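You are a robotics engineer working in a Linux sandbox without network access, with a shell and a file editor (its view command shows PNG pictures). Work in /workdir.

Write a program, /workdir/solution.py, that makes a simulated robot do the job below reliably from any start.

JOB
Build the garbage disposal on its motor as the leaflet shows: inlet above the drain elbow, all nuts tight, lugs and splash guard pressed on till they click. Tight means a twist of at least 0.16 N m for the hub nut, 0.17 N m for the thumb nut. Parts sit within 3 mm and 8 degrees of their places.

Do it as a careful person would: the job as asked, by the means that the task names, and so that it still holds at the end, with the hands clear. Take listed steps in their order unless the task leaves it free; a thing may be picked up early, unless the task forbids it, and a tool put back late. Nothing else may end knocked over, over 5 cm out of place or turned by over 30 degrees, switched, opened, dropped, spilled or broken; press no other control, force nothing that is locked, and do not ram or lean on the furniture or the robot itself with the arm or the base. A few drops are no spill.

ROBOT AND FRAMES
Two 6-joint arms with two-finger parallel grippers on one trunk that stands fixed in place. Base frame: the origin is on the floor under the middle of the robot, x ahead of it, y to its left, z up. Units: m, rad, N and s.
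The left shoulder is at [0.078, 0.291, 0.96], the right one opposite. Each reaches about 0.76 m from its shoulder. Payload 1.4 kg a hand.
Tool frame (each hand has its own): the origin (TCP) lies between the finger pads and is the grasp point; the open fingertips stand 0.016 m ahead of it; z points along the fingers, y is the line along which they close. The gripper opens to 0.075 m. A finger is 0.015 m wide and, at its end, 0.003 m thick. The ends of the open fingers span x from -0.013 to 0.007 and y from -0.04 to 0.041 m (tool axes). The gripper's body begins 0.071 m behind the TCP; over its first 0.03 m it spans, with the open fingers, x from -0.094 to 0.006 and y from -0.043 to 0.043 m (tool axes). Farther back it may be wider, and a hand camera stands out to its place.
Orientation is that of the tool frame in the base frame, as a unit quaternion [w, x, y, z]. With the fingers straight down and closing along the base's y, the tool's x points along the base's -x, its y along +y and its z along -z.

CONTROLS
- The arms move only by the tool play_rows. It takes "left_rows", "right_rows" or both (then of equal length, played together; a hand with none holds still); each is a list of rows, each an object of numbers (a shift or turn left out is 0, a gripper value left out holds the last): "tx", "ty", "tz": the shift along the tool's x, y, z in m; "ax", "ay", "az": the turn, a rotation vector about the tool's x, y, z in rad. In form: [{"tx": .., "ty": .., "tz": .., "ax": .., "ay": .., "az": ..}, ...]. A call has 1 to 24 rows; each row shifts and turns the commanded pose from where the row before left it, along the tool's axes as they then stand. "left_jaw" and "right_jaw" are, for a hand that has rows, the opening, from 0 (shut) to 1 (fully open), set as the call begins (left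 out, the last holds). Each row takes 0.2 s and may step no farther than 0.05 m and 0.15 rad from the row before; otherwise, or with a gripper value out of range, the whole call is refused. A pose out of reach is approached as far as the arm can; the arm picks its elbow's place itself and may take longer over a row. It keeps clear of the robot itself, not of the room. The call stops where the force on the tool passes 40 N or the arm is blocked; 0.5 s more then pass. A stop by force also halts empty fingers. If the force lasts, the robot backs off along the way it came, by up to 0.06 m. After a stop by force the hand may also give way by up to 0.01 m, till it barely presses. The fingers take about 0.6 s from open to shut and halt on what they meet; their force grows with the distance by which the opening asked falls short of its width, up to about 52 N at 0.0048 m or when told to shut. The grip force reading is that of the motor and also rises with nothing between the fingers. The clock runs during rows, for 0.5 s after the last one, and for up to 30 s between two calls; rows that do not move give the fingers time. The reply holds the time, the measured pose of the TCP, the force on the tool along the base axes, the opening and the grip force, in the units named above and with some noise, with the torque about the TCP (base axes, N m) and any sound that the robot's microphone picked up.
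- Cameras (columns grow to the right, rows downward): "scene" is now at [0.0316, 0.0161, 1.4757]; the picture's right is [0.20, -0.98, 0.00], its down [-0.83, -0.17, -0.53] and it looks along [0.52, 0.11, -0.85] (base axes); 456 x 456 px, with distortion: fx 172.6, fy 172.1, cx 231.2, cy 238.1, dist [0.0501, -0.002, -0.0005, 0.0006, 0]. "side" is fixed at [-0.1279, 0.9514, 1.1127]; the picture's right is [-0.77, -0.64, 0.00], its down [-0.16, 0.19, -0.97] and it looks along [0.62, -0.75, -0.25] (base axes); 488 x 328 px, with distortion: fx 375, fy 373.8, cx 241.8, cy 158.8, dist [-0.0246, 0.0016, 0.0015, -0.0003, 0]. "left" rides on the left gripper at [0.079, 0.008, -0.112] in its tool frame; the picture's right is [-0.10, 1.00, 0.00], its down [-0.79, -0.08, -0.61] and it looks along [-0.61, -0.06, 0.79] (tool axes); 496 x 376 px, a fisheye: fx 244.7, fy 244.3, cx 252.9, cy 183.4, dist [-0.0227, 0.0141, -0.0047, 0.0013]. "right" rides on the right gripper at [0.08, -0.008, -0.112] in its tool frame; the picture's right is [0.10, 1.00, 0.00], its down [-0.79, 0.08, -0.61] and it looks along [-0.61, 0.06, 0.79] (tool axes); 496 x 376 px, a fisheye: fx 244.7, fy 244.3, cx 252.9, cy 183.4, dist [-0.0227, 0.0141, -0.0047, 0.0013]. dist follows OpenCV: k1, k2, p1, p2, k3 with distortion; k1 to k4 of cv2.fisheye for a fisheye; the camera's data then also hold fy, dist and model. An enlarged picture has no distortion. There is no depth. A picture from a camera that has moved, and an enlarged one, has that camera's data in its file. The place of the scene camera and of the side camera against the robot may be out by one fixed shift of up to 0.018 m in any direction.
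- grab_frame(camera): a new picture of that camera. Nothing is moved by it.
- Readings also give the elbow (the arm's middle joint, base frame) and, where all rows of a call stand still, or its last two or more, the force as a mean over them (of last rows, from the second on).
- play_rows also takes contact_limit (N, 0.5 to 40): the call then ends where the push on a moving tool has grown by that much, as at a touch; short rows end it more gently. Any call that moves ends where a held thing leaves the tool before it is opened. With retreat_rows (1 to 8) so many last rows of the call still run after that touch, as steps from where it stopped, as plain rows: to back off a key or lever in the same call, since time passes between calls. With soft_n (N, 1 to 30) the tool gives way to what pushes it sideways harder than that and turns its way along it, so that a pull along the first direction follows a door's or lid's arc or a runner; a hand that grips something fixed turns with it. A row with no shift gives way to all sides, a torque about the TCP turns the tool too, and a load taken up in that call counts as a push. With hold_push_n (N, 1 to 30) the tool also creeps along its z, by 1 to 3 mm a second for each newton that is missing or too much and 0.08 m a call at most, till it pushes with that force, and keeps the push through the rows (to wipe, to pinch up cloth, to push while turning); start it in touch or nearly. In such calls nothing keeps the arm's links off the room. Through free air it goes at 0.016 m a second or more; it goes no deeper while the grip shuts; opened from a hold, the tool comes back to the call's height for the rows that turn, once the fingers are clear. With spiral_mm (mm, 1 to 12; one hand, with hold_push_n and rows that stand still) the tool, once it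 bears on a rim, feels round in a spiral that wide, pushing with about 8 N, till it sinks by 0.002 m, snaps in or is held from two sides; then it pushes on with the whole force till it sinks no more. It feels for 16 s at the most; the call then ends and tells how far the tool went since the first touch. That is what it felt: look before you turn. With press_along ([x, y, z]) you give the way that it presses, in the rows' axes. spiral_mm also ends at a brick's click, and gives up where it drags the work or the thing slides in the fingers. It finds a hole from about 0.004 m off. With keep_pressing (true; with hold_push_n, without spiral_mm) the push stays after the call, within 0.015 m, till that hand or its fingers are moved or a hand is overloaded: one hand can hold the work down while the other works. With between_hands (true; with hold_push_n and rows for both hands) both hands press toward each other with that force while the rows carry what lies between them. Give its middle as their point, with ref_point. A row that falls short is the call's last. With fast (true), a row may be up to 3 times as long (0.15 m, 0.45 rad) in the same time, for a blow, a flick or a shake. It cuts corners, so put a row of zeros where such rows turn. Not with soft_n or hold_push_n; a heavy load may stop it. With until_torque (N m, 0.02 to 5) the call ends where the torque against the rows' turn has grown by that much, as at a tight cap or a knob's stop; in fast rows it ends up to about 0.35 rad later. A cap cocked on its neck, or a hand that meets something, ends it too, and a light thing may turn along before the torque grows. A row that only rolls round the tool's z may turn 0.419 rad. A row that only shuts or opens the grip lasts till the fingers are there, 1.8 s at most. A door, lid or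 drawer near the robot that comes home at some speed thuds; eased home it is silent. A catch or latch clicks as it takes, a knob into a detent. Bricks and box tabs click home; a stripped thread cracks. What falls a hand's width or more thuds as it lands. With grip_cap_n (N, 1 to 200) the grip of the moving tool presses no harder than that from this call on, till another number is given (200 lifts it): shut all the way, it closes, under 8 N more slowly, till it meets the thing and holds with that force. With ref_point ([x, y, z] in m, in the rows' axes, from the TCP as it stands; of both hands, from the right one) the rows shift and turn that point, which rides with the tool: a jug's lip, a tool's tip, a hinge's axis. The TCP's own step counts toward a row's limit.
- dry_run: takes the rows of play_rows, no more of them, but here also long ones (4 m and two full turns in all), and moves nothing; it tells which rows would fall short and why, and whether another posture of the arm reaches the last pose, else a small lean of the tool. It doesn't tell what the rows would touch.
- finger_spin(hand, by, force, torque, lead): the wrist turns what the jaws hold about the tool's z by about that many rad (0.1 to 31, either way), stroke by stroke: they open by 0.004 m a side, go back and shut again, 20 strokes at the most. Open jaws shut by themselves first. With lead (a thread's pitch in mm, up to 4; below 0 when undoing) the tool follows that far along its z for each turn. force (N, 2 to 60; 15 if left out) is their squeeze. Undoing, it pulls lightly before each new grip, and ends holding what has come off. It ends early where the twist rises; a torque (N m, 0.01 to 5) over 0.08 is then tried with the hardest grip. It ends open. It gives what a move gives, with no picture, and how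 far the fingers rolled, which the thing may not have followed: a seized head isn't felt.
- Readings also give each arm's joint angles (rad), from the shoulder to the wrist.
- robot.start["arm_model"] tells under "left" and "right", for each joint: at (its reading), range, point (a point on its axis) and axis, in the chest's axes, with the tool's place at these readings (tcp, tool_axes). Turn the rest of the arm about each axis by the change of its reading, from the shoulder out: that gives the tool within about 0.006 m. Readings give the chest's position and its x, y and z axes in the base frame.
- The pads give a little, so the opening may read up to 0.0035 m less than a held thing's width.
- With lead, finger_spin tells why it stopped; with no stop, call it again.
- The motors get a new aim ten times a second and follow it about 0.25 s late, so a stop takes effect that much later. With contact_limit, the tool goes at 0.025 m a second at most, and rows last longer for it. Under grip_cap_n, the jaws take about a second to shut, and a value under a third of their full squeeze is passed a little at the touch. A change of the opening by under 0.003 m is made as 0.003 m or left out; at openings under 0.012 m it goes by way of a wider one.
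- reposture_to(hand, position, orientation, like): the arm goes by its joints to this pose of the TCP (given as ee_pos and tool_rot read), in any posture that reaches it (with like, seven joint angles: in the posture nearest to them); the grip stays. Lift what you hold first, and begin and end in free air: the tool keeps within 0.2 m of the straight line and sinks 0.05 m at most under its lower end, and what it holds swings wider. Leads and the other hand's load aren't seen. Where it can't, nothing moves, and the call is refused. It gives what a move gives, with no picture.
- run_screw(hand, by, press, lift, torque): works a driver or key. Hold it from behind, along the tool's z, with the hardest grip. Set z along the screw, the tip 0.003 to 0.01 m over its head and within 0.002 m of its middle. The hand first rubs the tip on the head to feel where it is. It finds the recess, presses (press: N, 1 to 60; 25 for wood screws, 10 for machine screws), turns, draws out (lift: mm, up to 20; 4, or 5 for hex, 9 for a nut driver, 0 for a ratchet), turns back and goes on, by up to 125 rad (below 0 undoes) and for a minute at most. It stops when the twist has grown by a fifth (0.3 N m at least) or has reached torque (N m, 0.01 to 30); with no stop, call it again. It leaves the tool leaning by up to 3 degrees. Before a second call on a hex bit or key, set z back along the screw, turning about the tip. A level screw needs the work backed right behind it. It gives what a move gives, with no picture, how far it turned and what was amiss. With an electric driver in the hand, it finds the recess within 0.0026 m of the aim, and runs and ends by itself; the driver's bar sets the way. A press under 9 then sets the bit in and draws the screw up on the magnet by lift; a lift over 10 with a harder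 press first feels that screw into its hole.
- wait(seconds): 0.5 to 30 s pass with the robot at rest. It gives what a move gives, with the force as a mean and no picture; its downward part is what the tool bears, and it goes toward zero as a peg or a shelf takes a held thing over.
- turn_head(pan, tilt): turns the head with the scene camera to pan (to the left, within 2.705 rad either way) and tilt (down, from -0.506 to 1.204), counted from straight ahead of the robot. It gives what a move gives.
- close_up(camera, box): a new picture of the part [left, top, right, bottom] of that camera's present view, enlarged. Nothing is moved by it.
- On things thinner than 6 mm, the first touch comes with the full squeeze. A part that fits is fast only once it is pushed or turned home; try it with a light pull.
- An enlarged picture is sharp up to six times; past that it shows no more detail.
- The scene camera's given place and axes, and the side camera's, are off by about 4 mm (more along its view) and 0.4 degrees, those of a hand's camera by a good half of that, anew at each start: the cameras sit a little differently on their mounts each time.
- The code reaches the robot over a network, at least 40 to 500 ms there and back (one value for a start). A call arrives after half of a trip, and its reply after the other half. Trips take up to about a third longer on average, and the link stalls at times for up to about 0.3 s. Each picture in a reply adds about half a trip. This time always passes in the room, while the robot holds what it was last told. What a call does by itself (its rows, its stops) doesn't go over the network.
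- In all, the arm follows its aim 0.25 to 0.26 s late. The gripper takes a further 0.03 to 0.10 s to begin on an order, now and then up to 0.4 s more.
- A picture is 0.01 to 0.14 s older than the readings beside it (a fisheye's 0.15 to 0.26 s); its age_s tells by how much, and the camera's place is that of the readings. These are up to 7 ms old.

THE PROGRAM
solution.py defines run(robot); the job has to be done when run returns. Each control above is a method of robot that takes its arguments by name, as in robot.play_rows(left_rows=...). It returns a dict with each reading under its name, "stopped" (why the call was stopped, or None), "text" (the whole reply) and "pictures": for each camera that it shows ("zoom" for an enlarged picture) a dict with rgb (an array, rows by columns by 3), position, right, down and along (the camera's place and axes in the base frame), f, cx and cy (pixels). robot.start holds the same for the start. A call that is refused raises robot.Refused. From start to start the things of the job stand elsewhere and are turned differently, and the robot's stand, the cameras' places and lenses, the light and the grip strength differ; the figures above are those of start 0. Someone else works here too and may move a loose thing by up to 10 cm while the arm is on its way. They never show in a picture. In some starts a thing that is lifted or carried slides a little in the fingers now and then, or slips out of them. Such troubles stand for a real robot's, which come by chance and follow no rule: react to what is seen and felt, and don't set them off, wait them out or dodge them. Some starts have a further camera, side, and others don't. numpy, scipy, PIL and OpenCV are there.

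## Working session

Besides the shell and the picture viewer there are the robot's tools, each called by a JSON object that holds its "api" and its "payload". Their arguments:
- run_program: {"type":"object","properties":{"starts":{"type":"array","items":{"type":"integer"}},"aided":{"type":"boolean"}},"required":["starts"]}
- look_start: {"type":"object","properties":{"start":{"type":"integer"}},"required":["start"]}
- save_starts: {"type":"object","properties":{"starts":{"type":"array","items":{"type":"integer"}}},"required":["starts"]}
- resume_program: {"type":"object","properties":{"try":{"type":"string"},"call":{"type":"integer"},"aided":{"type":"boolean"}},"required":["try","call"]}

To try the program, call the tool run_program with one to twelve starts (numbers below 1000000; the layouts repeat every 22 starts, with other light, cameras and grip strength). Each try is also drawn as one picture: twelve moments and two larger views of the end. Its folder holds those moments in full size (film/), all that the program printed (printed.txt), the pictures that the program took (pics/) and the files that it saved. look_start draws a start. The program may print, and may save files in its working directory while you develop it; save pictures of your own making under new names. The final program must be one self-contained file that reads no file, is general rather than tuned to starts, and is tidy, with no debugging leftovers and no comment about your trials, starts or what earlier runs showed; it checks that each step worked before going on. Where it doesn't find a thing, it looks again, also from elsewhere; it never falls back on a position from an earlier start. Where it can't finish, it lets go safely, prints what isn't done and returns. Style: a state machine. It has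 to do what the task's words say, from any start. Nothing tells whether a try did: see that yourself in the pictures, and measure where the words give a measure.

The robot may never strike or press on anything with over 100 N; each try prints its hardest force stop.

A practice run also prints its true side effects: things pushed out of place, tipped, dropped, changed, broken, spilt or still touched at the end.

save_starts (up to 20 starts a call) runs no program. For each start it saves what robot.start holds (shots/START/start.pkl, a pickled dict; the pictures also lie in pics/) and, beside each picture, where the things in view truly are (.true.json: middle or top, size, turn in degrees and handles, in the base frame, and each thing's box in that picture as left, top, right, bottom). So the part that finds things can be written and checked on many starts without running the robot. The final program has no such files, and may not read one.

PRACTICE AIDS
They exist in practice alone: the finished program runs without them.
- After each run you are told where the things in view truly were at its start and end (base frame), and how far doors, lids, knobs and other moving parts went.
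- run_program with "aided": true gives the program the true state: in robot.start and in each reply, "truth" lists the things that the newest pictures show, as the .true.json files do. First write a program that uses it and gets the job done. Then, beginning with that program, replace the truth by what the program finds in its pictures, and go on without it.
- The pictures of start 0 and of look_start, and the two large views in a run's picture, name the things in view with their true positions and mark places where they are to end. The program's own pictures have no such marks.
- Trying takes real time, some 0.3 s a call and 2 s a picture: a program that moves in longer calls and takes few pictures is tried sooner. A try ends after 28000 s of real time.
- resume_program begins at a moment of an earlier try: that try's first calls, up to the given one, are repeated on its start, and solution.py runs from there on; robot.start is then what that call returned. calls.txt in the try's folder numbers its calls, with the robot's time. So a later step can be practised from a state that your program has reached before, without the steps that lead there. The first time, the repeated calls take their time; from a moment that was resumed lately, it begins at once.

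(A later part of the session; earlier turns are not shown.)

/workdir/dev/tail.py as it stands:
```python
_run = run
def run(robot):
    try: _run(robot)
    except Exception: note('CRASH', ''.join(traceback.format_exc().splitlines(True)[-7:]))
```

```bash
cd /workdir; ls; wc -l src/*.py dev/*.py; cat build.sh res.sh lg.sh
```

```text
build.sh
dev
lg.sh
pics
res.sh
runs
shots
solution.py
src
start0
view
  188 src/a_geom.py
  170 src/b_shapes.py
  287 src/c_vision.py
  108 src/d_kin.py
  145 src/e_arm.py
  184 src/f_plan.py
  176 src/h_skills.py
   25 dev/e1.py
   25 dev/e1b.py
   33 dev/fake.py
    6 dev/g1.py
   19 dev/g2.py
   63 dev/g3.py
   57 dev/harness.py
   28 dev/kin0.py
   29 dev/lay.py
   25 dev/lib.py
   56 dev/models.py
   13 dev/mont.py
   12 dev/overview.py
   21 dev/r1.py
   18 dev/s1.py
   16 dev/show1.py
   10 dev/t1.py
   33 dev/t2.py
   33 dev/t3.py
   22 dev/t4.py
    4 dev/tail.py
   38 dev/x1.py
   16 dev/x2.py
   12 dev/x3.py
   11 dev/x_arm.py
   53 dev/x_base.py
   23 dev/x_e1.py
   26 dev/x_e1b.py
 1985 total
#!/bin/bash
# build.sh dev [extra files] | final
cd /workdir
if [ "$1" = final ]; then cat src/*.py | grep -v '#DBG' > solution.py; else shift; cat src/*.py dev/harness.py "$@" dev/tail.py > solution.py; fi
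python3 -m pyflakes solution.py 2>/dev/null | grep -v 'imported but unused'; python3 -c "compile(open('solution.py').read(),'s','exec')"
#!/bin/bash
# res.sh RUN CALL : set the checkpoint to resume from
echo "{\"keep\":1,\"resume\":[\"$(basename $(ls -d /workdir/runs/$1_*|head -1))\",$2]}" > /workdir/dev/cfg.json; cat /workdir/dev/cfg.json
#!/bin/bash
cd /workdir; d=${D:-$(ls -d runs/* | tail -1)}; grep -v -e ' self ' -e ' travel ' -e ' fingers ' $d/log.txt
```

```bash
cd /workdir; cat src/a_geom.py src/b_shapes.py
```

```text
"""Builds the garbage disposal on its motor, in the order of the leaflet."""
import copy

import cv2
import numpy as np
from scipy.spatial.transform import Rotation

cv2.setNumThreads(1)
MM = 0.001
DEG = np.pi / 180
UP = np.array([0.0, 0.0, 1.0])
FINGERS_DOWN = np.diag([-1.0, 1.0, -1.0])
TABLE_Z = 0.74


# ---------------------------------------------------------------- poses

def rot(axis, angle):
    c, s = np.cos(angle), np.sin(angle)
    i, j = (axis + 1) % 3, (axis + 2) % 3
    R = np.eye(3)
    R[i, i], R[i, j], R[j, i], R[j, j] = c, -s, s, c
    return R


def rot_exp(v):
    return cv2.Rodrigues(np.asarray(v, float))[0]


def rot_log(R):
    return Rotation.from_matrix(R).as_rotvec()


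def pose(p=(0, 0, 0), R=None):
    T = np.eye(4)
    T[:3, 3] = p
    if R is not None:
        T[:3, :3] = R
    return T


def flat(x, y, z=TABLE_Z, yaw=0.0):
    return pose((x, y, z), rot(2, yaw))


def inv(T):
    return pose(-T[:3, :3].T @ T[:3, 3], T[:3, :3].T)


def apply(T, X):
    return np.asarray(X, float) @ T[:3, :3].T + T[:3, 3]


def nudge(T, d):
    """T shifted by d[:3] and turned about its own origin by d[3:], both in the outer axes."""
    return pose(T[:3, 3] + d[:3], rot_exp(d[3:]) @ T[:3, :3])


def apart(A, B):
    """The nudge that takes B to A."""
    return np.r_[A[:3, 3] - B[:3, 3], rot_log(A[:3, :3] @ B[:3, :3].T)]


def shifted(T, d):
    return pose(T[:3, 3] + d, T[:3, :3])


def raised(T, height):
    return shifted(T, height * UP)


def blend(A, B, share):
    return nudge(A, share * apart(B, A))


def level(T, z=None):
    """T set upright, at the height z if one is given."""
    return flat(T[0, 3], T[1, 3], T[2, 3] if z is None else z, yaw_of(T))


def yaw_of(T):
    return np.arctan2(T[1, 0] - T[0, 1], T[0, 0] + T[1, 1])


def lean_of(T):
    return np.arccos(np.clip(T[2, 2], -1, 1))


def wrap(a, period=2 * np.pi):
    return (a + period / 2) % period - period / 2


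def heading(a):
    return np.array([np.cos(a), np.sin(a), 0.0])


def bearing(v):
    return np.arctan2(v[1], v[0])


def skew(v):
    return np.array([[0, -v[2], v[1]], [v[2], 0, -v[0]], [-v[1], v[0], 0]])


def norm(v, axis=-1):
    return np.linalg.norm(v, axis=axis)


def spread(shift, turn):
    """Covariance of a nudge, from its deviations in mm and degrees (one number or three each)."""
    return np.diag(np.r_[np.broadcast_to(shift, 3) * MM, np.broadcast_to(turn, 3) * DEG] ** 2)


def carried(cov, source, target):
    """The covariance of a nudge about the point source, as one about the point target."""
    A = np.eye(6)
    A[:3, 3:] = -skew(target - source)
    return A @ cov @ A.T


# ---------------------------------------------------------------- meshes

class Mesh:
    """A solid made of sheets of quads. A sheet is a grid [ring, corner, xyz] in mm, closed round the rings."""

    def __init__(self, *sheets):
        quads, ends, normals = [], [], []
        for G in sheets:
            G = G * MM
            H = np.roll(G, -1, axis=1)
            Q = np.stack([G[:-1], H[:-1], H[1:], G[1:]], axis=2)
            N = np.cross(Q[:, :, 2] - Q[:, :, 0], Q[:, :, 3] - Q[:, :, 1])
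            N /= norm(N)[..., None] + 1e-18
            quads.append(np.concatenate([Q, N[:, :, None]], axis=2).reshape(-1, 5, 3))
            closed = np.allclose(G[0], G[-1])
            below = np.concatenate([N[-1:] if closed else -N[:1], N])
            above = np.concatenate([N, -N[-1:]])
            rings = slice(0, len(G) - closed)
            ends += [np.stack([G, H], axis=2)[rings], np.stack([G[:-1], G[1:]], axis=2)]
            normals += [np.stack([below, above], axis=2)[rings], np.stack([np.roll(N, 1, axis=1), N], axis=2)]
        quads = np.concatenate(quads)
        self.quads, self.quad_normals = quads[:, :4], quads[:, 4]
        self.ends = np.concatenate([e.reshape(-1, 2, 3) for e in ends])
        self.normals = np.concatenate([n.reshape(-1, 2, 3) for n in normals])
        self.crease = (self.normals[:, 0] * self.normals[:, 1]).sum(1) < np.cos(28 * DEG)
        corners = self.quads.reshape(-1, 3)
        self.middle = np.array([0, 0, (corners[:, 2].min() + corners[:, 2].max()) / 2])
        self.radius = norm(corners - self.middle).max()


def joined(solids):
    """One mesh from (mesh, pose) pairs."""
    whole = copy.copy(solids[0][0])
    for name in ('quads', 'ends'):
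        setattr(whole, name, np.concatenate([apply(T, getattr(m, name)) for m, T in solids]))
    for name in ('quad_normals', 'normals'):
        setattr(whole, name, np.concatenate([getattr(m, name) @ T[:3, :3].T for m, T in solids]))
    whole.crease = np.concatenate([m.crease for m, T in solids])
    return whole


def lathe(profile, n=48, at=(0, 0, 0), shape=1.0, phase=0.0):
    """A sheet turned about z from (radius, height) points that run up the outside."""
    r, z = np.array(profile, float).T
    a = phase + np.arange(n) * 2 * np.pi / n
    r = r[:, None] * (shape * np.ones(n))
    return np.stack([r * np.cos(a), r * np.sin(a), z[:, None] * np.ones(n)], axis=2) + at


def block(x0, x1, y0, y1, z0, z1):
    ring = np.array([[x1, y0], [x1, y1], [x0, y1], [x0, y0]], float)
    mid = np.tile(ring.mean(0), (4, 1))
    return np.stack([np.c_[xy, np.full(4, z)] for xy, z in ((mid, z0), (ring, z0), (ring, z1), (mid, z1))])


def turned(sheet, degrees, axis=2):
    return sheet @ rot(axis, degrees * DEG).T


def tube(path, radius, n=16):
    """A pipe along (x, z) points in the plane y = 0."""
    path = np.array(path, float)
    t = np.gradient(path, axis=0)
    t /= norm(t)[:, None]
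    a = np.arange(n) * 2 * np.pi / n
    c, s = radius * np.cos(a), radius * np.sin(a)
    G = np.stack([path[:, :1] + t[:, 1:] * c, np.tile(s, (len(path), 1)), path[:, 1:] - t[:, :1] * c], axis=2)
    return np.concatenate([G, np.tile(G[-1].mean(0), (1, n, 1))])


# ---------------------------------------------------------------- the shapes of the parts (mm, standing on z = 0)

STUD_RADIUS = 94.0
STUD_ANGLES = (60, 180, 300)
PIN_RADIUS = 33.0


def ring_profile(inner, outer, height, chamfer):
    return [(inner, 0), (outer - chamfer, 0), (outer, chamfer), (outer, height - chamfer),
            (outer - chamfer, height), (inner, height), (inner, 0)]


def motor_mesh():
    bend = np.arange(0, 91, 15) * DEG
    elbow = [(55, 106), (78, 106), *zip(83 + 21 * np.sin(bend), 85 + 21 * np.cos(bend)), (104, 80), (104, 48)]
    ear = [(0, 129), (11, 129), (11, 140), (9, 140), (9, 149), (2.8, 149), (2.8, 164.4), (2.2, 165), (0, 165)]
    return Mesh(lathe([(63, 2), (63, 112), (68, 112), (68, 140), (55.9, 140), (55.9, 127), (0, 127)], 64),
                lathe([(6, 127), (6, 151), (5, 152), (4, 152), (4, 161), (3, 162), (0, 162)], 20),
                *[turned(lathe(ear, 20, (STUD_RADIUS, 0, 0)), a) for a in STUD_ANGLES],
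                *[turned(block(62, 91, -10.4, 10.4, 129, 139.8), a) for a in STUD_ANGLES],
                tube(elbow, 17.8))


def turntable_mesh():
    pin = [(3, 4), (3, 13.2), (2.2, 14), (0, 14)]
    return Mesh(lathe([(49.5, 0), (50, 0.5), (50, 3.5), (49.5, 4), (13, 4), (13, 15), (12, 16), (6.4, 16), (6.4, 0)]),
                *[lathe(pin, 16, (k * PIN_RADIUS, 0, 0)) for k in (1, -1)],
                *[turned(lathe([(2.35, 4.2), (0, 4.2)], 12, (0, 41, 0)), a + 20 * k)
                  for a in (0, 180) for k in range(-2, 3)])


def hopper_mesh():
    wall = [(68, 0), (68, 5.8), (59.7, 5.8), (59.7, 26.5), (43.7, 58.2), (49, 58.2), (49, 62), (43.5, 62),
            (43.5, 84), (40, 84), (40, 62), (52, 20)]
    eye = [(3.65, 0), (12, 0), (12, 6), (3.65, 6), (3.65, 0)]
    inlet = lathe([(7.5, 40), (7.5, 75), (9.75, 75), (9.75, 81.6), (0, 81.6)], 20)
    return Mesh(lathe(wall), turned(inlet, 90, 1) + [0, 0, 41],
                *[turned(lathe(eye, 24, (STUD_RADIUS, 0, 0)), a) for a in STUD_ANGLES],
                *[turned(block(62, 88, -10, 10, 0, 5.8), a) for a in STUD_ANGLES])


def thumb_nut_mesh():
    knob = [(8.5, 15), (12.5, 15), (12.5, 27), (11.5, 28), (3.4, 28), (3.4, 15)]
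    return Mesh(lathe(knob, 48, shape=np.tile([1, 1, 0.92, 0.92], 12)), lathe([(0, 0), (8.5, 0), (8.5, 15)], 24))


MESHES = {
    'motor': motor_mesh(),
    'seal': Mesh(lathe(ring_profile(6.4, 14, 10, 1), 32)),
    'turntable': turntable_mesh(),
    'lug': Mesh(lathe([(3.4, 0), (6.5, 0), (6.5, 11), (3.4, 11), (3.4, 0)], 24),
                block(4.5, 13, -4.5, 4.5, 0.2, 10.6), block(-13, -4.5, -4.5, 4.5, 0.2, 10.6)),
    'hub nut': Mesh(lathe([(4.3, 0), (13, 0), (13, 12), (12, 13), (4.3, 13), (4.3, 0)], 6)),
    'grind ring': Mesh(lathe([(51.4, 0), (55.3, 0), (55.3, 30.8), (54.1, 32), (51.4, 32), (51.4, 0)], 64)),
    'gasket': Mesh(lathe(ring_profile(56, 67, 9, 1), 64)),
    'hopper': hopper_mesh(),
    'thumb nut': thumb_nut_mesh(),
    'mounting ring': Mesh(lathe(ring_profile(44.3, 58, 4.2, 0.5), 64),
                          *[turned(block(55.8, 62.4, -12, 12, 0.5, 16), a) for a in (0, 120, 240)]),
    'splash guard': Mesh(lathe([(48.7, 0), (50, 1.3), (50, 18), (48, 20), (38, 20), (36, 18), (36, 3), (10.6, 2)])),
    'stopper': Mesh(lathe([(0, 0.3), (35, 0.3), (35, 8), (34, 9), (0, 9)]),
                    lathe([(5.8, 9), (5.8, 18.5), (11, 18.5), (11, 28), (9, 30), (0, 30)], 32)),
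}

# A finger, from its base to its tip: z, then x of the back and the front, then y of the inner and the outer face.
FINGER = np.array([[-63, -62, 7.3, 3.9, 23.1], [-51.3, -62, 7.2, 3.2, 23.1], [-45.8, -62, 7.2, 2.8, 20.8],
                   [-34.3, -45.4, 7.1, 2.1, 16.1], [-12.9, -27.1, 7.0, 0.8, 7.3], [13.9, -5.0, 6.9, 0.0, 2.6]])
PALM = Mesh(block(-94, 6, -43, 43, -101, -64))


def fingers_mesh(gap):
    z, back, front, inner, outer = FINGER.T
    corners = [(front, inner, z), (front, outer, z), (back, outer, z), (back, inner - (front - back) / 160, z)]
    G = np.array(corners).transpose(2, 0, 1) + [0, gap / MM / 2 if gap > 0.5 * MM else -1.1, 0]
    G = np.concatenate([G, np.tile(G[-1].mean(0), (1, 4, 1))])
    return Mesh(G, (G * [1, -1, 1])[:, ::-1])


# ---------------------------------------------------------------- how the parts are handled

def tool_axes(yaw, tilt=0.0):
    """Fingers down, closing on a level line; their back faces the heading yaw, and the tips lean that way by tilt."""
    return rot(2, yaw) @ rot(1, -tilt) @ FINGERS_DOWN


class Grip:
    """A pose T of the TCP in a part's frame, with the pads round the point at (mm) and the tips at the height floor."""

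    def __init__(self, at, yaw, tilt, floor, depth, width):
        R = tool_axes(yaw, tilt)
        pad = R @ [1 - 0.18 * depth, 0, 16 - 0.5 * depth]
        lowest = min((R @ [x, 0, 16])[2] for x in (-5, 7))
        self.T = pose(np.array([at[0] - pad[0], at[1] - pad[1], floor - lowest]) * MM, R)
        self.tilt, self.width, self.floor = tilt, width * MM, floor * MM


def grips(floor, depth, width, radius=0.0, every=15, first=0):
    """Grips across a part's middle or, with a radius, on its wall."""
    return [Grip(radius * heading(a), a + turn, tilt * DEG, floor, depth, width)
            for a in np.arange(first, 360, every) * DEG
            for turn in ((np.pi / 2, -np.pi / 2) if radius else (0,))
            for tilt in (-12, 0, 10, 20, 30, 38, 44)]


def round_about(radius, *tube_sizes):
    return [(*(radius * heading(a * DEG))[:2], *tube_sizes) for a in STUD_ANGLES]


class Kind:
    """A sort of part. Its bulk is upright tubes (x, y, inner and outer radius, bottom, top; mm), and it looks the
    same after a turn by period (0: after any turn)."""

    def __init__(self, name, period, tubes, holds):
        self.name, self.mesh, self.period, self.grips = name, MESHES[name], period * DEG, holds
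        self.tubes = np.array(tubes, float) * MM
        self.radius = (norm(self.tubes[:, :2]) + self.tubes[:, 3]).max()
        self.height = self.tubes[:, 5].max()
        around = np.array([heading(a) for a in np.arange(0, 360, 20) * DEG])
        self.points = np.concatenate([around * t[3] + (t[0], t[1], z) for t in self.tubes for z in t[4:]])


KINDS = {k.name: k for k in (
    Kind('motor', 360, [(0, 0, 0, 68, 0, 127), (0, 0, 56, 68, 127, 140), (0, 0, 0, 6, 127, 162),
                        (80, 0, 0, 18, 88, 124), (104, 0, 0, 18, 48, 120), *round_about(75, 0, 11, 129, 140),
                        *round_about(STUD_RADIUS, 0, 11, 129, 149), *round_about(STUD_RADIUS, 0, 3, 149, 165)],
         [Grip(88 * heading(a * DEG), a * DEG + np.pi, tilt * DEG, 126, 14, 21)
          for a in STUD_ANGLES for tilt in (10, 20, 30, 38)]),
    Kind('seal', 0, [(0, 0, 6, 14, 0, 10)], grips(2.5, 7, 28)),
    Kind('turntable', 180, [(0, 0, 6, 50, 0, 4), (0, 0, 6, 13, 4, 16), (33, 0, 0, 3, 4, 14), (-33, 0, 0, 3, 4, 14)],
         grips(6.5, 9, 26)),
    Kind('lug', 180, [(x, 0, 0, r, 0, 11) for x, r in ((0, 6.5), (9, 5), (-9, 5))], grips(2.5, 8, 13, every=180)),
    Kind('hub nut', 60, [(0, 0, 0, 13, 0, 13)], grips(3, 12, 24, every=60, first=30)),
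    Kind('grind ring', 0, [(0, 0, 51, 55.5, 0, 32)], grips(19, 13, 4, 53.4)),
    Kind('gasket', 0, [(0, 0, 56, 67, 0, 9)], grips(3, 6, 11, 61.5)),
    Kind('hopper', 360, [(0, 0, 0, 68, 0, 6), (0, 0, 0, 60, 6, 34), (0, 0, 0, 53, 34, 48), (0, 0, 40, 49, 48, 62),
                         (0, 0, 40, 43.5, 62, 84), (72, 0, 0, 11, 31, 51), *round_about(75, 0, 10, 0, 6),
                         *round_about(STUD_RADIUS, 0, 12, 0, 6)], grips(68, 16, 3.5, 41.75)),
    Kind('thumb nut', 30, [(0, 0, 0, 8.5, 0, 15), (0, 0, 0, 12.5, 15, 28)], grips(14, 14, 24.5)),
    Kind('mounting ring', 120, [(0, 0, 44, 58, 0, 4.2)]
         + [(*(rot(2, a * DEG) @ (59, y, 0))[:2], 0, 5, 0, 16) for a in (0, 120, 240) for y in (-8, 0, 8)],
         grips(6, 10, 6.6, 59.1, every=120)),
    Kind('splash guard', 0, [(0, 0, 36, 50, 0, 20), (0, 0, 10, 36, 0, 3)], grips(7, 12, 14, 43)),
    Kind('stopper', 0, [(0, 0, 0, 35, 0, 9), (0, 0, 0, 11, 9, 30)], grips(16, 13, 22)),
)}


class Thing:
    """A part in the room: its kind, its pose, and whether it is fitted to the motor."""

    def __init__(self, name, T):
        self.name, self.T, self.fitted = name, T, False
        self.squash = 1.0

    @property
    def mesh(self):
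        return self.kind.mesh if self.squash == 1 else joined([(self.kind.mesh, np.diag([1, self.squash, 1, 1]))])

    @property
    def kind(self):
        return KINDS[self.name]

    @property
    def solid(self):
        return self.kind.mesh, self.T

    @property
    def at(self):
        return self.T[:3, 3]
```

```bash
cd /workdir; cat src/c_vision.py
```

```text
# ---------------------------------------------------------------- pictures

class View:
    """An undistorted picture and the pose T of its camera (x right, y down, z along)."""

    def __init__(self, rgb, T, f, cx, cy):
        self.rgb, self.T, self.f, self.c = rgb, T, f, np.array([cx, cy], float)
        self.log = np.log(rgb.astype(np.float32) + 14)
        self.cache = {}

    def project(self, X):
        P = apply(inv(self.T), X)
        return self.f * P[..., :2] / np.maximum(P[..., 2:], 1e-3) + self.c

    def rays(self, uv):
        d = (np.asarray(uv, float) - self.c) / self.f
        return np.concatenate([d, np.ones(d.shape[:-1] + (1,))], axis=-1) @ self.T[:3, :3].T

    def on_plane(self, uv, z):
        d = self.rays(uv)
        return self.T[:3, 3] + d * ((z - self.T[2, 3]) / d[..., 2:])

    def scale_at(self, X):
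        """Pixels to the metre at a point."""
        return self.f / max(apply(inv(self.T), X)[2], 0.02)

    def inside(self, uv, margin=3):
        h, w = self.rgb.shape[:2]
        return (uv >= margin).all(-1) & (uv[..., 0] < w - margin) & (uv[..., 1] < h - margin)

    def smooth(self, blur):
        """The blurred log picture, and the grain of its edge response at each pixel."""
        if blur not in self.cache:
            img = cv2.GaussianBlur(self.log, (0, 0), blur)
            step = max(1, int(round(blur)))
            response = sharp_steps(img[::3, ::step])
            level = img.mean(2)
            bins = np.clip((level - 2.6) / 0.3, 0, 9)
            sampled = bins[::3, ::step][:, 4:-4].astype(int)
            centres = [b for b in range(10) if (sampled == b).sum() > 150]
            grain = [np.percentile(response[sampled == b], 40) for b in centres]
            grain = np.interp(bins, np.array(centres) + 0.5, grain).astype(np.float32)
            self.cache[blur] = img, np.maximum(grain, 0.002)
        return self.cache[blur]


def camera_pose(picture):
    axes = np.array([picture['right'], picture['down'], picture['along']], float).T
    u, _, v = np.linalg.svd(axes)
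    return pose(picture['position'], u @ v)


def lens_pixels(picture, P):
    """Pixels of points given in the camera's frame, through the lens of a whole picture."""
    r = np.hypot(P[..., 0], P[..., 1]) + 1e-9
    k = picture.get('dist', np.zeros(5))
    if picture.get('model') == 'fisheye':
        t = np.arctan2(r, P[..., 2])
        g = t * (1 + k[0] * t ** 2 + k[1] * t ** 4 + k[2] * t ** 6 + k[3] * t ** 8) / r
        a, b = P[..., 0] * g, P[..., 1] * g
    else:
        z = np.maximum(P[..., 2], 1e-3)
        x, y = P[..., 0] / z, P[..., 1] / z
        s = np.minimum(x * x + y * y, 6)
        g = 1 + k[0] * s + k[1] * s * s
        a = x * g + 2 * k[2] * x * y + k[3] * (s + 2 * x * x)
        b = y * g + 2 * k[3] * x * y + k[2] * (s + 2 * y * y)
    return np.stack([picture['f'] * a + picture['cx'], picture.get('fy', picture['f']) * b + picture['cy']], -1)


def box_round(picture, P, radius):
    """The square of a whole picture that holds a ball at P in the camera's frame."""
    across = np.cross(P, [0, 1, 0]) / np.hypot(P[0], P[2])
    down = np.cross(P, across) / norm(P)
    uv = lens_pixels(picture, P + radius * np.array([across, -across, down, -down]))
    size = np.array(picture['rgb'].shape[1::-1])
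    half = np.clip(np.ptp(uv, axis=0).max() / 2, size.max() / 12, size.min() / 2)
    middle = np.clip((uv.max(0) + uv.min(0)) / 2, half, size - half)
    return [float(x) for x in (*(middle - half), *(middle + half))]


def straightened(picture, f=300.0, size=(560, 440)):
    """The pinhole picture, with its focal length and middle, of a whole picture with a lens."""
    c = (np.array(size) - 1) / 2
    P = np.dstack([(np.dstack(np.meshgrid(*map(np.arange, size))) - c) / f, np.ones(size[::-1])])
    at = lens_pixels(picture, P).astype(np.float32)
    return cv2.remap(picture['rgb'], at, None, cv2.INTER_CUBIC, borderMode=cv2.BORDER_REPLICATE), f, c[0], c[1]


def sharp_steps(lines):
    """Strength of sharp steps along lines [line, place, colour]; soft shadow edges give none."""
    g = lines[:, 2:] - lines[:, :-2]
    ridge = g[:, 3:-3] - 0.5 * (g[:, :-6] + g[:, 6:])
    agree = np.where(ridge * g[:, 3:-3] > 0, np.minimum(np.abs(ridge), np.abs(g[:, 3:-3])), 0)
    return np.sqrt((agree ** 2).mean(2))


# ---------------------------------------------------------------- fitting meshes to pictures

def hidden(view, X, solids):
    """Which points lie behind a face of one of the (mesh, pose) pairs."""
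    eye = view.T[:3, 3]
    uv = view.project(X).astype(np.float32)
    result = np.zeros(len(X), bool)
    for mesh, T in solids:
        local_eye = apply(inv(T), eye)
        front = ((local_eye - mesh.quads[:, 0]) * mesh.quad_normals).sum(1) > 0
        Q, N = mesh.quads[front], mesh.quad_normals[front]
        corners = view.project(apply(T, Q)).astype(np.float32)
        lo, hi = corners.min(1), corners.max(1)
        i, j = np.nonzero((uv[:, :1] >= lo[:, 0]) & (uv[:, :1] <= hi[:, 0])
                          & (uv[:, 1:] >= lo[:, 1]) & (uv[:, 1:] <= hi[:, 1]))
        side = np.roll(corners, -1, axis=1)[j] - corners[j]
        to = uv[i, None] - corners[j]
        within = (side[..., 0] * to[..., 1] - side[..., 1] * to[..., 0] <= 1e-4).all(1)
        depth = ((Q[j, 0] - apply(inv(T), X[i])) * N[j]).sum(1)
        result[i[within & (depth > 0.12 * MM)]] = True
    return result


def outline(view, mesh, T, others=(), count=500):
    """Points on the mesh's visible edges (its own frame), their directions, and where they lie on which edge."""
    eye = apply(inv(T), view.T[:3, 3])
    facing = ((eye - mesh.ends[:, :1]) * mesh.normals).sum(2) > 0
    edges = np.flatnonzero((facing[:, 0] != facing[:, 1]) | (mesh.crease & facing.any(1)))
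    uv = view.project(apply(T, mesh.ends[edges]))
    length = norm(uv[:, 1] - uv[:, 0]) * view.inside(uv.mean(1), -60)
    total = np.cumsum(length)
    at = np.arange(0.5, total[-1], max(total[-1] / (1.6 * count), 2.0))
    k = np.searchsorted(total, at)
    part = 1 - (total[k] - at) / length[k]
    ends = mesh.ends[edges[k]]
    along = ends[:, 1] - ends[:, 0]
    X = ends[:, 0] + part[:, None] * along
    world = apply(T, X)
    keep = view.inside(view.project(world)) & ~hidden(view, world, [(mesh, T), *others])
    return X[keep], (along / norm(along)[:, None])[keep], edges[k][keep], part[keep]


def edge_normals(view, T, X, along):
    uv = view.project(apply(T, X))
    t = view.project(apply(T, X + 1e-4 * along)) - uv
    t /= norm(t)[:, None] + 1e-12
    return uv, np.c_[-t[:, 1], t[:, 0]]


def edge_jacobian(view, T, X, normal):
    """How far, in pixels along its normal, each point moves under a nudge of T."""
    world = apply(T, X)
    P = apply(inv(view.T), world)
    g = np.c_[normal, -(normal * P[:, :2]).sum(1) / P[:, 2]] * (view.f / P[:, 2:])
    g = g @ view.T[:3, :3].T
    return np.c_[g, np.cross(world - T[:3, 3], g)]


def edge_evidence(view, uv, normal, reach, blur):
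    """For each point, how surely (0 to 1) a sharp edge crosses its normal at each step, and exactly where."""
    img, grain = view.smooth(blur)
    step = max(1.0, blur)
    n = int(np.ceil(reach / step))
    t = np.arange(-n - 5, n + 6) * step
    tangent = np.c_[normal[:, 1], -normal[:, 0]]
    lines = 0
    for s in (-2 * step, 0, 2 * step):
        at = ((uv + s * tangent)[:, None] + t[:, None] * normal[:, None]).astype(np.float32)
        lines = lines + cv2.remap(img, at, None, cv2.INTER_LINEAR, borderMode=cv2.BORDER_REPLICATE) / 3
    s = sharp_steps(lines)
    floor = cv2.remap(grain, uv[:, None].astype(np.float32), None, cv2.INTER_NEAREST,
                      borderMode=cv2.BORDER_REPLICATE) * 3.5 + 0.008
    left, mid, right = s[:, :-2], s[:, 1:-1], s[:, 2:]
    peak = (mid > left) & (mid >= right)
    offset = np.where(peak, 0.5 * (left - right) / np.minimum(left - 2 * mid + right, -1e-9), 0)
    ratio = (mid / floor) ** 3
    return peak * ratio / (1 + ratio), t[5:-5] + offset * step


def match(evidence, place, shift, width):
    """Each point's likely edge offset near its shift, and the trust in it."""
    w = evidence * np.exp(-0.5 * ((place - shift[:, None]) / width) ** 2)
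    total = w.sum(1)
    return (w * place).sum(1) / (total + 1e-9), total / (total + 0.15)


def edge_map(view, shrink):
    """Sharp edges of the shrunken picture, one layer for each of eight directions."""
    key = ('map', shrink)
    if key not in view.cache:
        img = cv2.GaussianBlur(view.log, (0, 0), 1.1)
        img = img - 0.9 * cv2.GaussianBlur(img, (0, 0), 3.0)
        gx, gy = (cv2.Sobel(img, cv2.CV_32F, *d, scale=0.25) for d in ((1, 0), (0, 1)))
        xx, yy, xy = (cv2.blur((g * h).mean(2), (3, 3)) for g, h in ((gx, gx), (gy, gy), (gx, gy)))
        power = np.hypot(xx - yy, 2 * xy)
        strength = power / (power + (3.0 * view.smooth(1.0)[1] + 0.008) ** 2)
        angle = 0.5 * np.arctan2(2 * xy, xx - yy)
        size = (view.rgb.shape[1] // shrink, view.rgb.shape[0] // shrink)
        layers = []
        for k in range(8):
            layer = (strength * np.cos(angle - k * np.pi / 8) ** 12).astype(np.float32)
            layer = cv2.dilate(layer, np.ones((shrink | 1, shrink | 1), np.uint8))
            layer = cv2.resize(layer[:size[1] * shrink, :size[0] * shrink], size, interpolation=cv2.INTER_AREA)
            layers.append(layer - 0.7 * cv2.blur(layer, (13, 13)))
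        view.cache[key] = np.array(layers)
    return view.cache[key]


def sweep(view, mesh, T, others, reach, shrink, best=2):
    """Slides the mesh's outline over the picture; gives the best (score, pixel shift) pairs."""
    X, along = outline(view, mesh, T, others, 160)[:2]
    if len(X) < 20:
        return []
    uv, normal = edge_normals(view, T, X, along)
    n = int(np.ceil(reach / shrink)) + 1
    layers = np.pad(edge_map(view, shrink), ((0, 0), (n, n + 1), (n, n + 1)))
    windows = np.lib.stride_tricks.sliding_window_view(layers, (2 * n + 1, 2 * n + 1), axis=(1, 2))
    k = np.round(np.arctan2(normal[:, 1], normal[:, 0]) * 8 / np.pi).astype(int) % 8
    u, v = ((uv + 0.5) // shrink).astype(int).T
    score = windows[k, v, u].mean(0)
    peaks = np.argwhere(score >= cv2.dilate(score, np.ones((5, 5), np.uint8)))
    peaks = peaks[np.argsort(-score[tuple(peaks.T)])[:best]]
    return [(score[tuple(p)], (p[::-1] - n) * float(shrink)) for p in peaks]


class Fit:
    """A mesh's pose T, its covariance, and the share of its outline that the picture bears out."""

    def __init__(self, T, cov, score, points):
        self.T, self.cov, self.score, self.points = T, cov, score, points


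def refine(view, mesh, T, prior, cov, others=(), widths=(6, 3, 1.5)):
    """Draws the mesh's edges onto those of the picture, held loosely to a prior pose."""
    stiff = np.linalg.inv(cov)
    for width in widths:
        X, along = outline(view, mesh, T, others, 250 if width > 2 else 500)[:2]
        if len(X) < 20:
            return Fit(T, cov, 0.0, 0)
        uv, normal = edge_normals(view, T, X, along)
        J = edge_jacobian(view, T, X, normal)
        evidence, place = edge_evidence(view, uv, normal, 3.5 * width, 1.5 if width > 4 else 1.0)
        away = apart(T, prior)
        d = np.zeros(6)
        for w in width * np.array([1, 1, 0.8, 0.8, 0.65, 0.65, 0.55, 0.55]):
            target, trust = match(evidence, place, J @ d, w)
            weight = trust * min(1.0, 60 / len(X)) / (0.5 * w) ** 2
            H = J.T @ (weight[:, None] * J) + stiff
            d = np.linalg.solve(H, J.T @ (weight * target) - stiff @ away)
        T = nudge(T, d)
    near = evidence * np.exp(-0.5 * ((place - (J @ d)[:, None]) / 1.2) ** 2)
    return Fit(T, np.linalg.inv(H), near.max(1).mean(), len(X))


def locate(view, mesh, prior, cov, others=(), yaws=(0.0,), tries=3):
    """Finds a mesh in a picture, within about three deviations of the prior pose."""
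    middle = apply(prior, mesh.middle)
    scale = view.scale_at(middle)
    ray = middle - view.T[:3, 3]
    ray /= norm(ray)
    lever = np.c_[np.eye(3), -skew(middle - prior[:3, 3])]
    P = apply(inv(view.T), middle)
    A = np.c_[np.eye(2), -P[:2] / P[2]] * scale @ view.T[:3, :3].T @ lever
    S = A @ cov @ A.T
    gain = cov @ A.T @ np.linalg.inv(S + np.eye(2))
    reach = min(3 * np.sqrt(np.linalg.eigvalsh(S)[1]) + 4, 260)
    shrink = int(np.clip(max(mesh.radius * scale / 45, reach / 45), 2, 5))
    rest = cov - gain @ A @ cov
    depth = ray @ lever @ rest @ lever.T @ ray
    depth_step = 1.5 * shrink / (mesh.radius * scale) * P[2]
    steps = min(int(2.5 * np.sqrt(depth) / depth_step + 0.3), 3)
    found = []
    for yaw in yaws:
        start = prior @ flat(0, 0, 0, yaw)
        for k in range(-steps, steps + 1):
            push = rest @ lever.T @ ray / (depth + 1e-14) * k * depth_step
            for score, shift in sweep(view, mesh, nudge(start, push), others, reach, shrink):
                cost = 0.002 * shift @ np.linalg.solve(S + 9 * np.eye(2), shift)
                found.append((score - cost, start, push + gain @ shift))
    found.sort(key=lambda c: -c[0])
    best = Fit(prior, cov, 0.0, 0)
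    for score, start, d in found[:tries]:
        if score < 0.6 * found[0][0]:
            break
        fit = refine(view, mesh, nudge(start, d), start, cov, others, (2.0 * shrink, 1.0 * shrink, 1.5))
        if fit.score > best.score:
            best = fit
    return best
```

```bash
cd /workdir; cat src/d_kin.py src/e_arm.py
```

```text
# ---------------------------------------------------------------- arm geometry

SIDES = {'left': 1, 'right': -1}
UPPER_ARM, FOREARM = np.array([0, 0, 0.264]), np.array([0.245, 0, 0.06])
WRIST, HAND = np.array([0, 0, -0.074]), np.array([-0.044, 0, -0.1663])
LIMITS = np.array([[-2.5, 2.5], [-1.53, 2.05], [-1.53, 1.48], [-3.1, -0.035], [-1.53, 1.53], [-2.05, 2.05]])


def arm_base(side):
    return np.array([0.06, 0.3 * side, 0.96])


def chain(a, side):
    """A point on each joint's axis, the axes, and the pose of the TCP."""
    points, axes, p, R = [], [], arm_base(side), np.eye(3)
    for angle, axis, link in zip(a, (2, 1, 1, 1, 0, 2), ((0.02, 0, 0), UPPER_ARM, FOREARM, WRIST, (0, 0, 0), HAND)):
        points.append(p)
        axes.append(R[:, axis])
        R = R @ rot(axis, angle)
        p = p + R @ link
    return np.array(points), np.array(axes), pose(p, R @ FINGERS_DOWN)


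def solve_arm(T, side):
    """Joint angles for a pose of the TCP, and the reach in m that is left to spare (below 0: out of reach)."""
    R = T[:3, :3] @ FINGERS_DOWN
    knuckle = T[:3, 3] - R @ HAND - arm_base(side)
    swing = np.arctan2(knuckle[1], knuckle[0])
    M = rot(2, -swing) @ R
    pitch = np.arctan2(M[0, 2], M[2, 2])
    r = np.hypot(*knuckle[:2]) - 0.02 - WRIST[2] * np.sin(pitch)
    z = knuckle[2] - WRIST[2] * np.cos(pitch)
    upper, fore, span = norm(UPPER_ARM), norm(FOREARM), np.hypot(r, z)
    bend = np.arccos(np.clip((span ** 2 - upper ** 2 - fore ** 2) / (2 * upper * fore), -1, 1))
    shoulder = np.arctan2(r, z) - np.arctan2(fore * np.sin(bend), upper + fore * np.cos(bend))
    elbow = bend - np.arctan2(FOREARM[0], FOREARM[2])
    a = np.array([swing, shoulder, elbow, pitch - shoulder - elbow, -np.arcsin(np.clip(M[1, 2], -1, 1)),
                  np.arctan2(M[1, 0], M[1, 1])])
    room = np.minimum(a - LIMITS[:, 0], LIMITS[:, 1] - a).min()
    return a, min(upper + fore - span, 0.2 * room)


def joint_loads(a):
    """Rough gravity torques (N m) on the six joints."""
    upper, fore, hand = a[1], a[1] + a[2], a[1] + a[2] + a[3]
    wrist = -1.5 * np.sin(hand)
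    elbow = wrist + 4.6 * np.cos(fore) + 1.1 * np.sin(fore)
    return np.array([0, elbow + 8.1 * np.sin(upper), elbow, wrist, -0.65 * np.sin(a[4]) * np.cos(hand), 0])


class Calibration:
    """Maps what an arm reads to where its hand truly is; learnt from the views of the hand's camera.

    The errors are: joint offsets, a nudge of the base, a nudge of the tool, and the give of the joints under load."""

    PRIOR = np.r_[np.array([0.7, 0.7, 1, 3.5, 2.5, 2.5]) * DEG, [25 * MM] * 2, 8 * MM, [0.6 * DEG] * 3,
                  [1.5 * MM] * 3, [0.4 * DEG] * 3, np.array([0, 0.1, 0.1, 0.6, 1, 0]) * DEG + 1e-9]
    PLAY = spread(1.5, 0.35)

    def __init__(self, side, first):
        self.side, self.errors = side, np.zeros(24)
        self.sightings = [(solve_arm(first, side)[0], first, spread((12, 12, 8), 6))]
        self.base = self.tool = np.eye(4)
        self.update()

    def bend(self, a):
        return self.errors[:6] + self.errors[18:] * joint_loads(a)

    def true_pose(self, a):
        return self.base @ chain(a + self.bend(a), self.side)[2] @ self.tool

    def angles(self, T):
        """The angles to be read with the hand truly at T, and the reach left to spare."""
        a, spare = solve_arm(inv(self.base) @ T @ inv(self.tool), self.side)
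        a = a - self.bend(a - self.bend(a))
        return a, min(spare, 0.2 * np.minimum(a - LIMITS[:, 0], LIMITS[:, 1] - a).min())

    def slopes(self, a):
        points, axes, T = chain(a + self.bend(a), self.side)
        joints = np.r_[np.cross(axes, T[:3, 3] - points).T, axes.T]
        base = np.eye(6)
        base[:3, 3:] = -skew(T[:3, 3] - arm_base(self.side))
        return np.c_[joints, base, np.kron(np.eye(2), T[:3, :3]), joints * joint_loads(a)]

    def doubt(self, a):
        """Covariance of the hand's true pose."""
        J = self.slopes(a)
        return J @ self.cov @ J.T + self.PLAY

    def learn(self, a, T, cov):
        self.sightings.append((a, T, cov + self.PLAY))
        self.update()

    def update(self):
        for round_ in range(3):
            H, g = np.diag(self.PRIOR ** -2), -self.errors / self.PRIOR ** 2
            for a, T, cov in self.sightings:
                miss, J, W = apart(T, self.true_pose(a)), self.slopes(a), np.linalg.inv(cov)
                if round_:
                    W = W / (1 + miss @ W @ miss / 20)
                H, g = H + J.T @ W @ J, g + J.T @ W @ miss
            self.cov = np.linalg.inv(H)
            self.errors = self.errors + self.cov @ g
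            centre = pose(arm_base(self.side))
            self.base = nudge(centre, self.errors[6:12]) @ inv(centre)
            self.tool = nudge(np.eye(4), self.errors[12:18])


# ---------------------------------------------------------------- one arm with its hand and camera

FULL_GAP = 0.075
ROW_KEYS = ('tx', 'ty', 'tz', 'ax', 'ay', 'az')
QUIVER = np.array([0.007, 0.011, -0.008, 0.008, -0.010, 0.010])


class Setback(Exception):
    """A step did not work out; the job goes on by looking and trying again."""


class Arm:
    """Poses are true ones, as far as the calibration knows them. Moves are relative to where the hand has got to."""

    def __init__(self, robot, name):
        self.robot, self.name, self.side = robot, name, SIDES[name]
        self.base = arm_base(self.side)
        self.held = self.hold = None
        self.sounds = []
        self.take(robot.start)
        self.aim, self.lead = self.read, np.zeros(6)
        self.model = Calibration(self.side, self.read)
        self.lens = robot.start['pictures'][name]
        self.mount = inv(self.read) @ camera_pose(self.lens)

    def take(self, reply):
        w, x, y, z = reply[self.name + '_tool_rot']
        self.read = pose(reply[self.name + '_ee_pos'], Rotation.from_quat([x, y, z, w]).as_matrix())
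        self.angles = solve_arm(self.read, self.side)[0]
        self.gap = reply[self.name + '_finger_gap']
        self.reply = reply
        if reply.get('heard'): note('HEARD', reply['heard'])  #DBG
        return reply

    @property
    def T(self):
        return self.model.true_pose(self.angles)

    @property
    def load(self):
        """The pose of the held thing."""
        return self.T @ self.hold

    def spare(self, T):
        return self.model.angles(T)[1]

    # ---- moving

    def follow(self, postures, step=0.025, gap=None, before=0, after=0, learn=0.0, **options):
        """Leads the hand through a list of joint angles, with still rows before and after. In free air, the share
        learn of what it then falls short by is added to all later commands."""
        turn = 0.44 if options.get('fast') else 0.145
        aims = [self.aim] * before
        for a in postures:
            start = aims[-1] if aims else self.aim
            d = apart(nudge(chain(a, self.side)[2], self.lead), start)
            n = int(np.ceil(max(norm(d[:3]) / step, norm(d[3:]) / turn, 1e-6)))
            aims += [nudge(start, d * k / n) for k in range(1, n + 1)]
        aims += aims[-1:] * after
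        if gap is not None:
            options[self.name + '_jaw'] = float(np.clip(gap / FULL_GAP, 0, 1))
        for first in range(0, len(aims), 24):
            rows = []
            for aim in aims[first:first + 24]:
                D, self.aim = inv(self.aim) @ aim, aim
                rows.append(dict(zip(ROW_KEYS, map(float, np.r_[D[:3, 3], rot_log(D[:3, :3])]))))
            self.take(self.robot.play_rows(**{self.name + '_rows': rows}, **options))
            if self.reply['stopped']:
                self.aim = nudge(self.read, self.lead)
                return False
        if learn:
            self.lead = self.lead + learn * apart(chain(postures[-1], self.side)[2], self.read)
        return True

    def move(self, *poses, **options):
        """Goes in straight lines through the poses."""
        return self.follow([self.model.angles(T)[0] for T in poses], **options)

    def shift(self, d, **options):
        return self.move(shifted(self.T, d), **options)

    def settle(self, T, learn=0.6, **options):
        """Goes to T and quivers there, less and less, so that the joints' friction does not hold it off."""
        a = self.model.angles(T)[0]
        return self.follow([a + k * QUIVER for k in (1, -0.8, 0.6, -0.4, 0.2, 0)], 0.02, learn=learn, **options)

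    def jiggle(self, start, end, step=2.5 * MM, **options):
        """Goes slowly from one pose to another, with a slight quiver."""
        n = 1 + int(norm(end[:3, 3] - start[:3, 3]) / step)
        return self.follow([self.model.angles(blend(start, end, k / n))[0] + (k < n) * 0.5 * (-1) ** k * QUIVER
                            for k in range(1, n + 1)], **options)

    def jaws(self, gap, force=200.0):
        rows = 1 + int(abs(gap - self.gap) / 0.03) + (4 if force < 200 else 1 if gap == 0 else 0)
        return self.follow([], gap=gap, before=rows, grip_cap_n=force)

    # ---- seeing

    def own_solids(self):
        T = self.T
        return [(fingers_mesh(self.gap), T), (PALM, T), PLATFORM_SOLID]

    def wide_view(self):
        picture = self.robot.grab_frame(camera=self.name)['pictures'][self.name]
        rgb, f, cx, cy = straightened(picture)
        return View(rgb, self.T @ self.mount, f, cx, cy)

    def close_view(self, centre, radius):
        eye = self.T @ self.mount
        box = box_round(self.lens, apply(inv(eye), centre), radius)
        picture = self.robot.close_up(camera=self.name, box=box)['pictures']['zoom']
        return View(picture['rgb'], eye, picture['f'], picture['cx'], picture['cy'])

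    def find_fingers(self):
        """Measures how the camera sits against the open fingers."""
        T = self.T
        view = self.close_view(apply(T, (0, 0, -0.02)), 0.075)
        fit = locate(view, fingers_mesh(self.gap), T, carried(spread(2.5, 0.2), view.T[:3, 3], T[:3, 3]), [(PALM, T)])
        note('fingers', self.name, fit.score, apart(inv(fit.T) @ view.T, self.mount))  #DBG
        if fit.score > 0.45:
            self.mount = inv(fit.T) @ view.T
        return fit.score > 0.45

    def find_self(self, things):
        """Improves the calibration by a view of things whose places are known."""
        view, T = self.wide_view(), self.T
        hand = pose(T[:3, 3])
        solids = [(t.kind.mesh, inv(hand) @ t.T) for t in things
                  if t is not self.held and view.inside(view.project(t.at), -30)]
        if len(solids) < 2:
            return False
        scene = joined(solids)
        scene.middle, scene.radius = apply(view.T, (0, 0, 0.25)) - T[:3, 3], 0.15
        doubt = self.model.doubt(self.angles)
        unsure = doubt[3:, 3:].trace() > (2.5 * DEG) ** 2
        others = self.own_solids() + ([(self.held.mesh, self.load)] if self.held else [])
        fit = locate(view, scene, hand, 2 * doubt, others, np.array([0, -3, 3, -6, 6]) * DEG if unsure else (0,))
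        fit = refine(view, scene, fit.T, hand, spread(20, 5), others, (3, 1.5))
        note('self', self.name, fit.score, fit.points, apart(hand @ inv(fit.T) @ T, T))  #DBG
        if fit.score < 0.5 or fit.points < 120:
            return False
        self.model.learn(self.angles, hand @ inv(fit.T) @ T, 3 * fit.cov)
        return True
```

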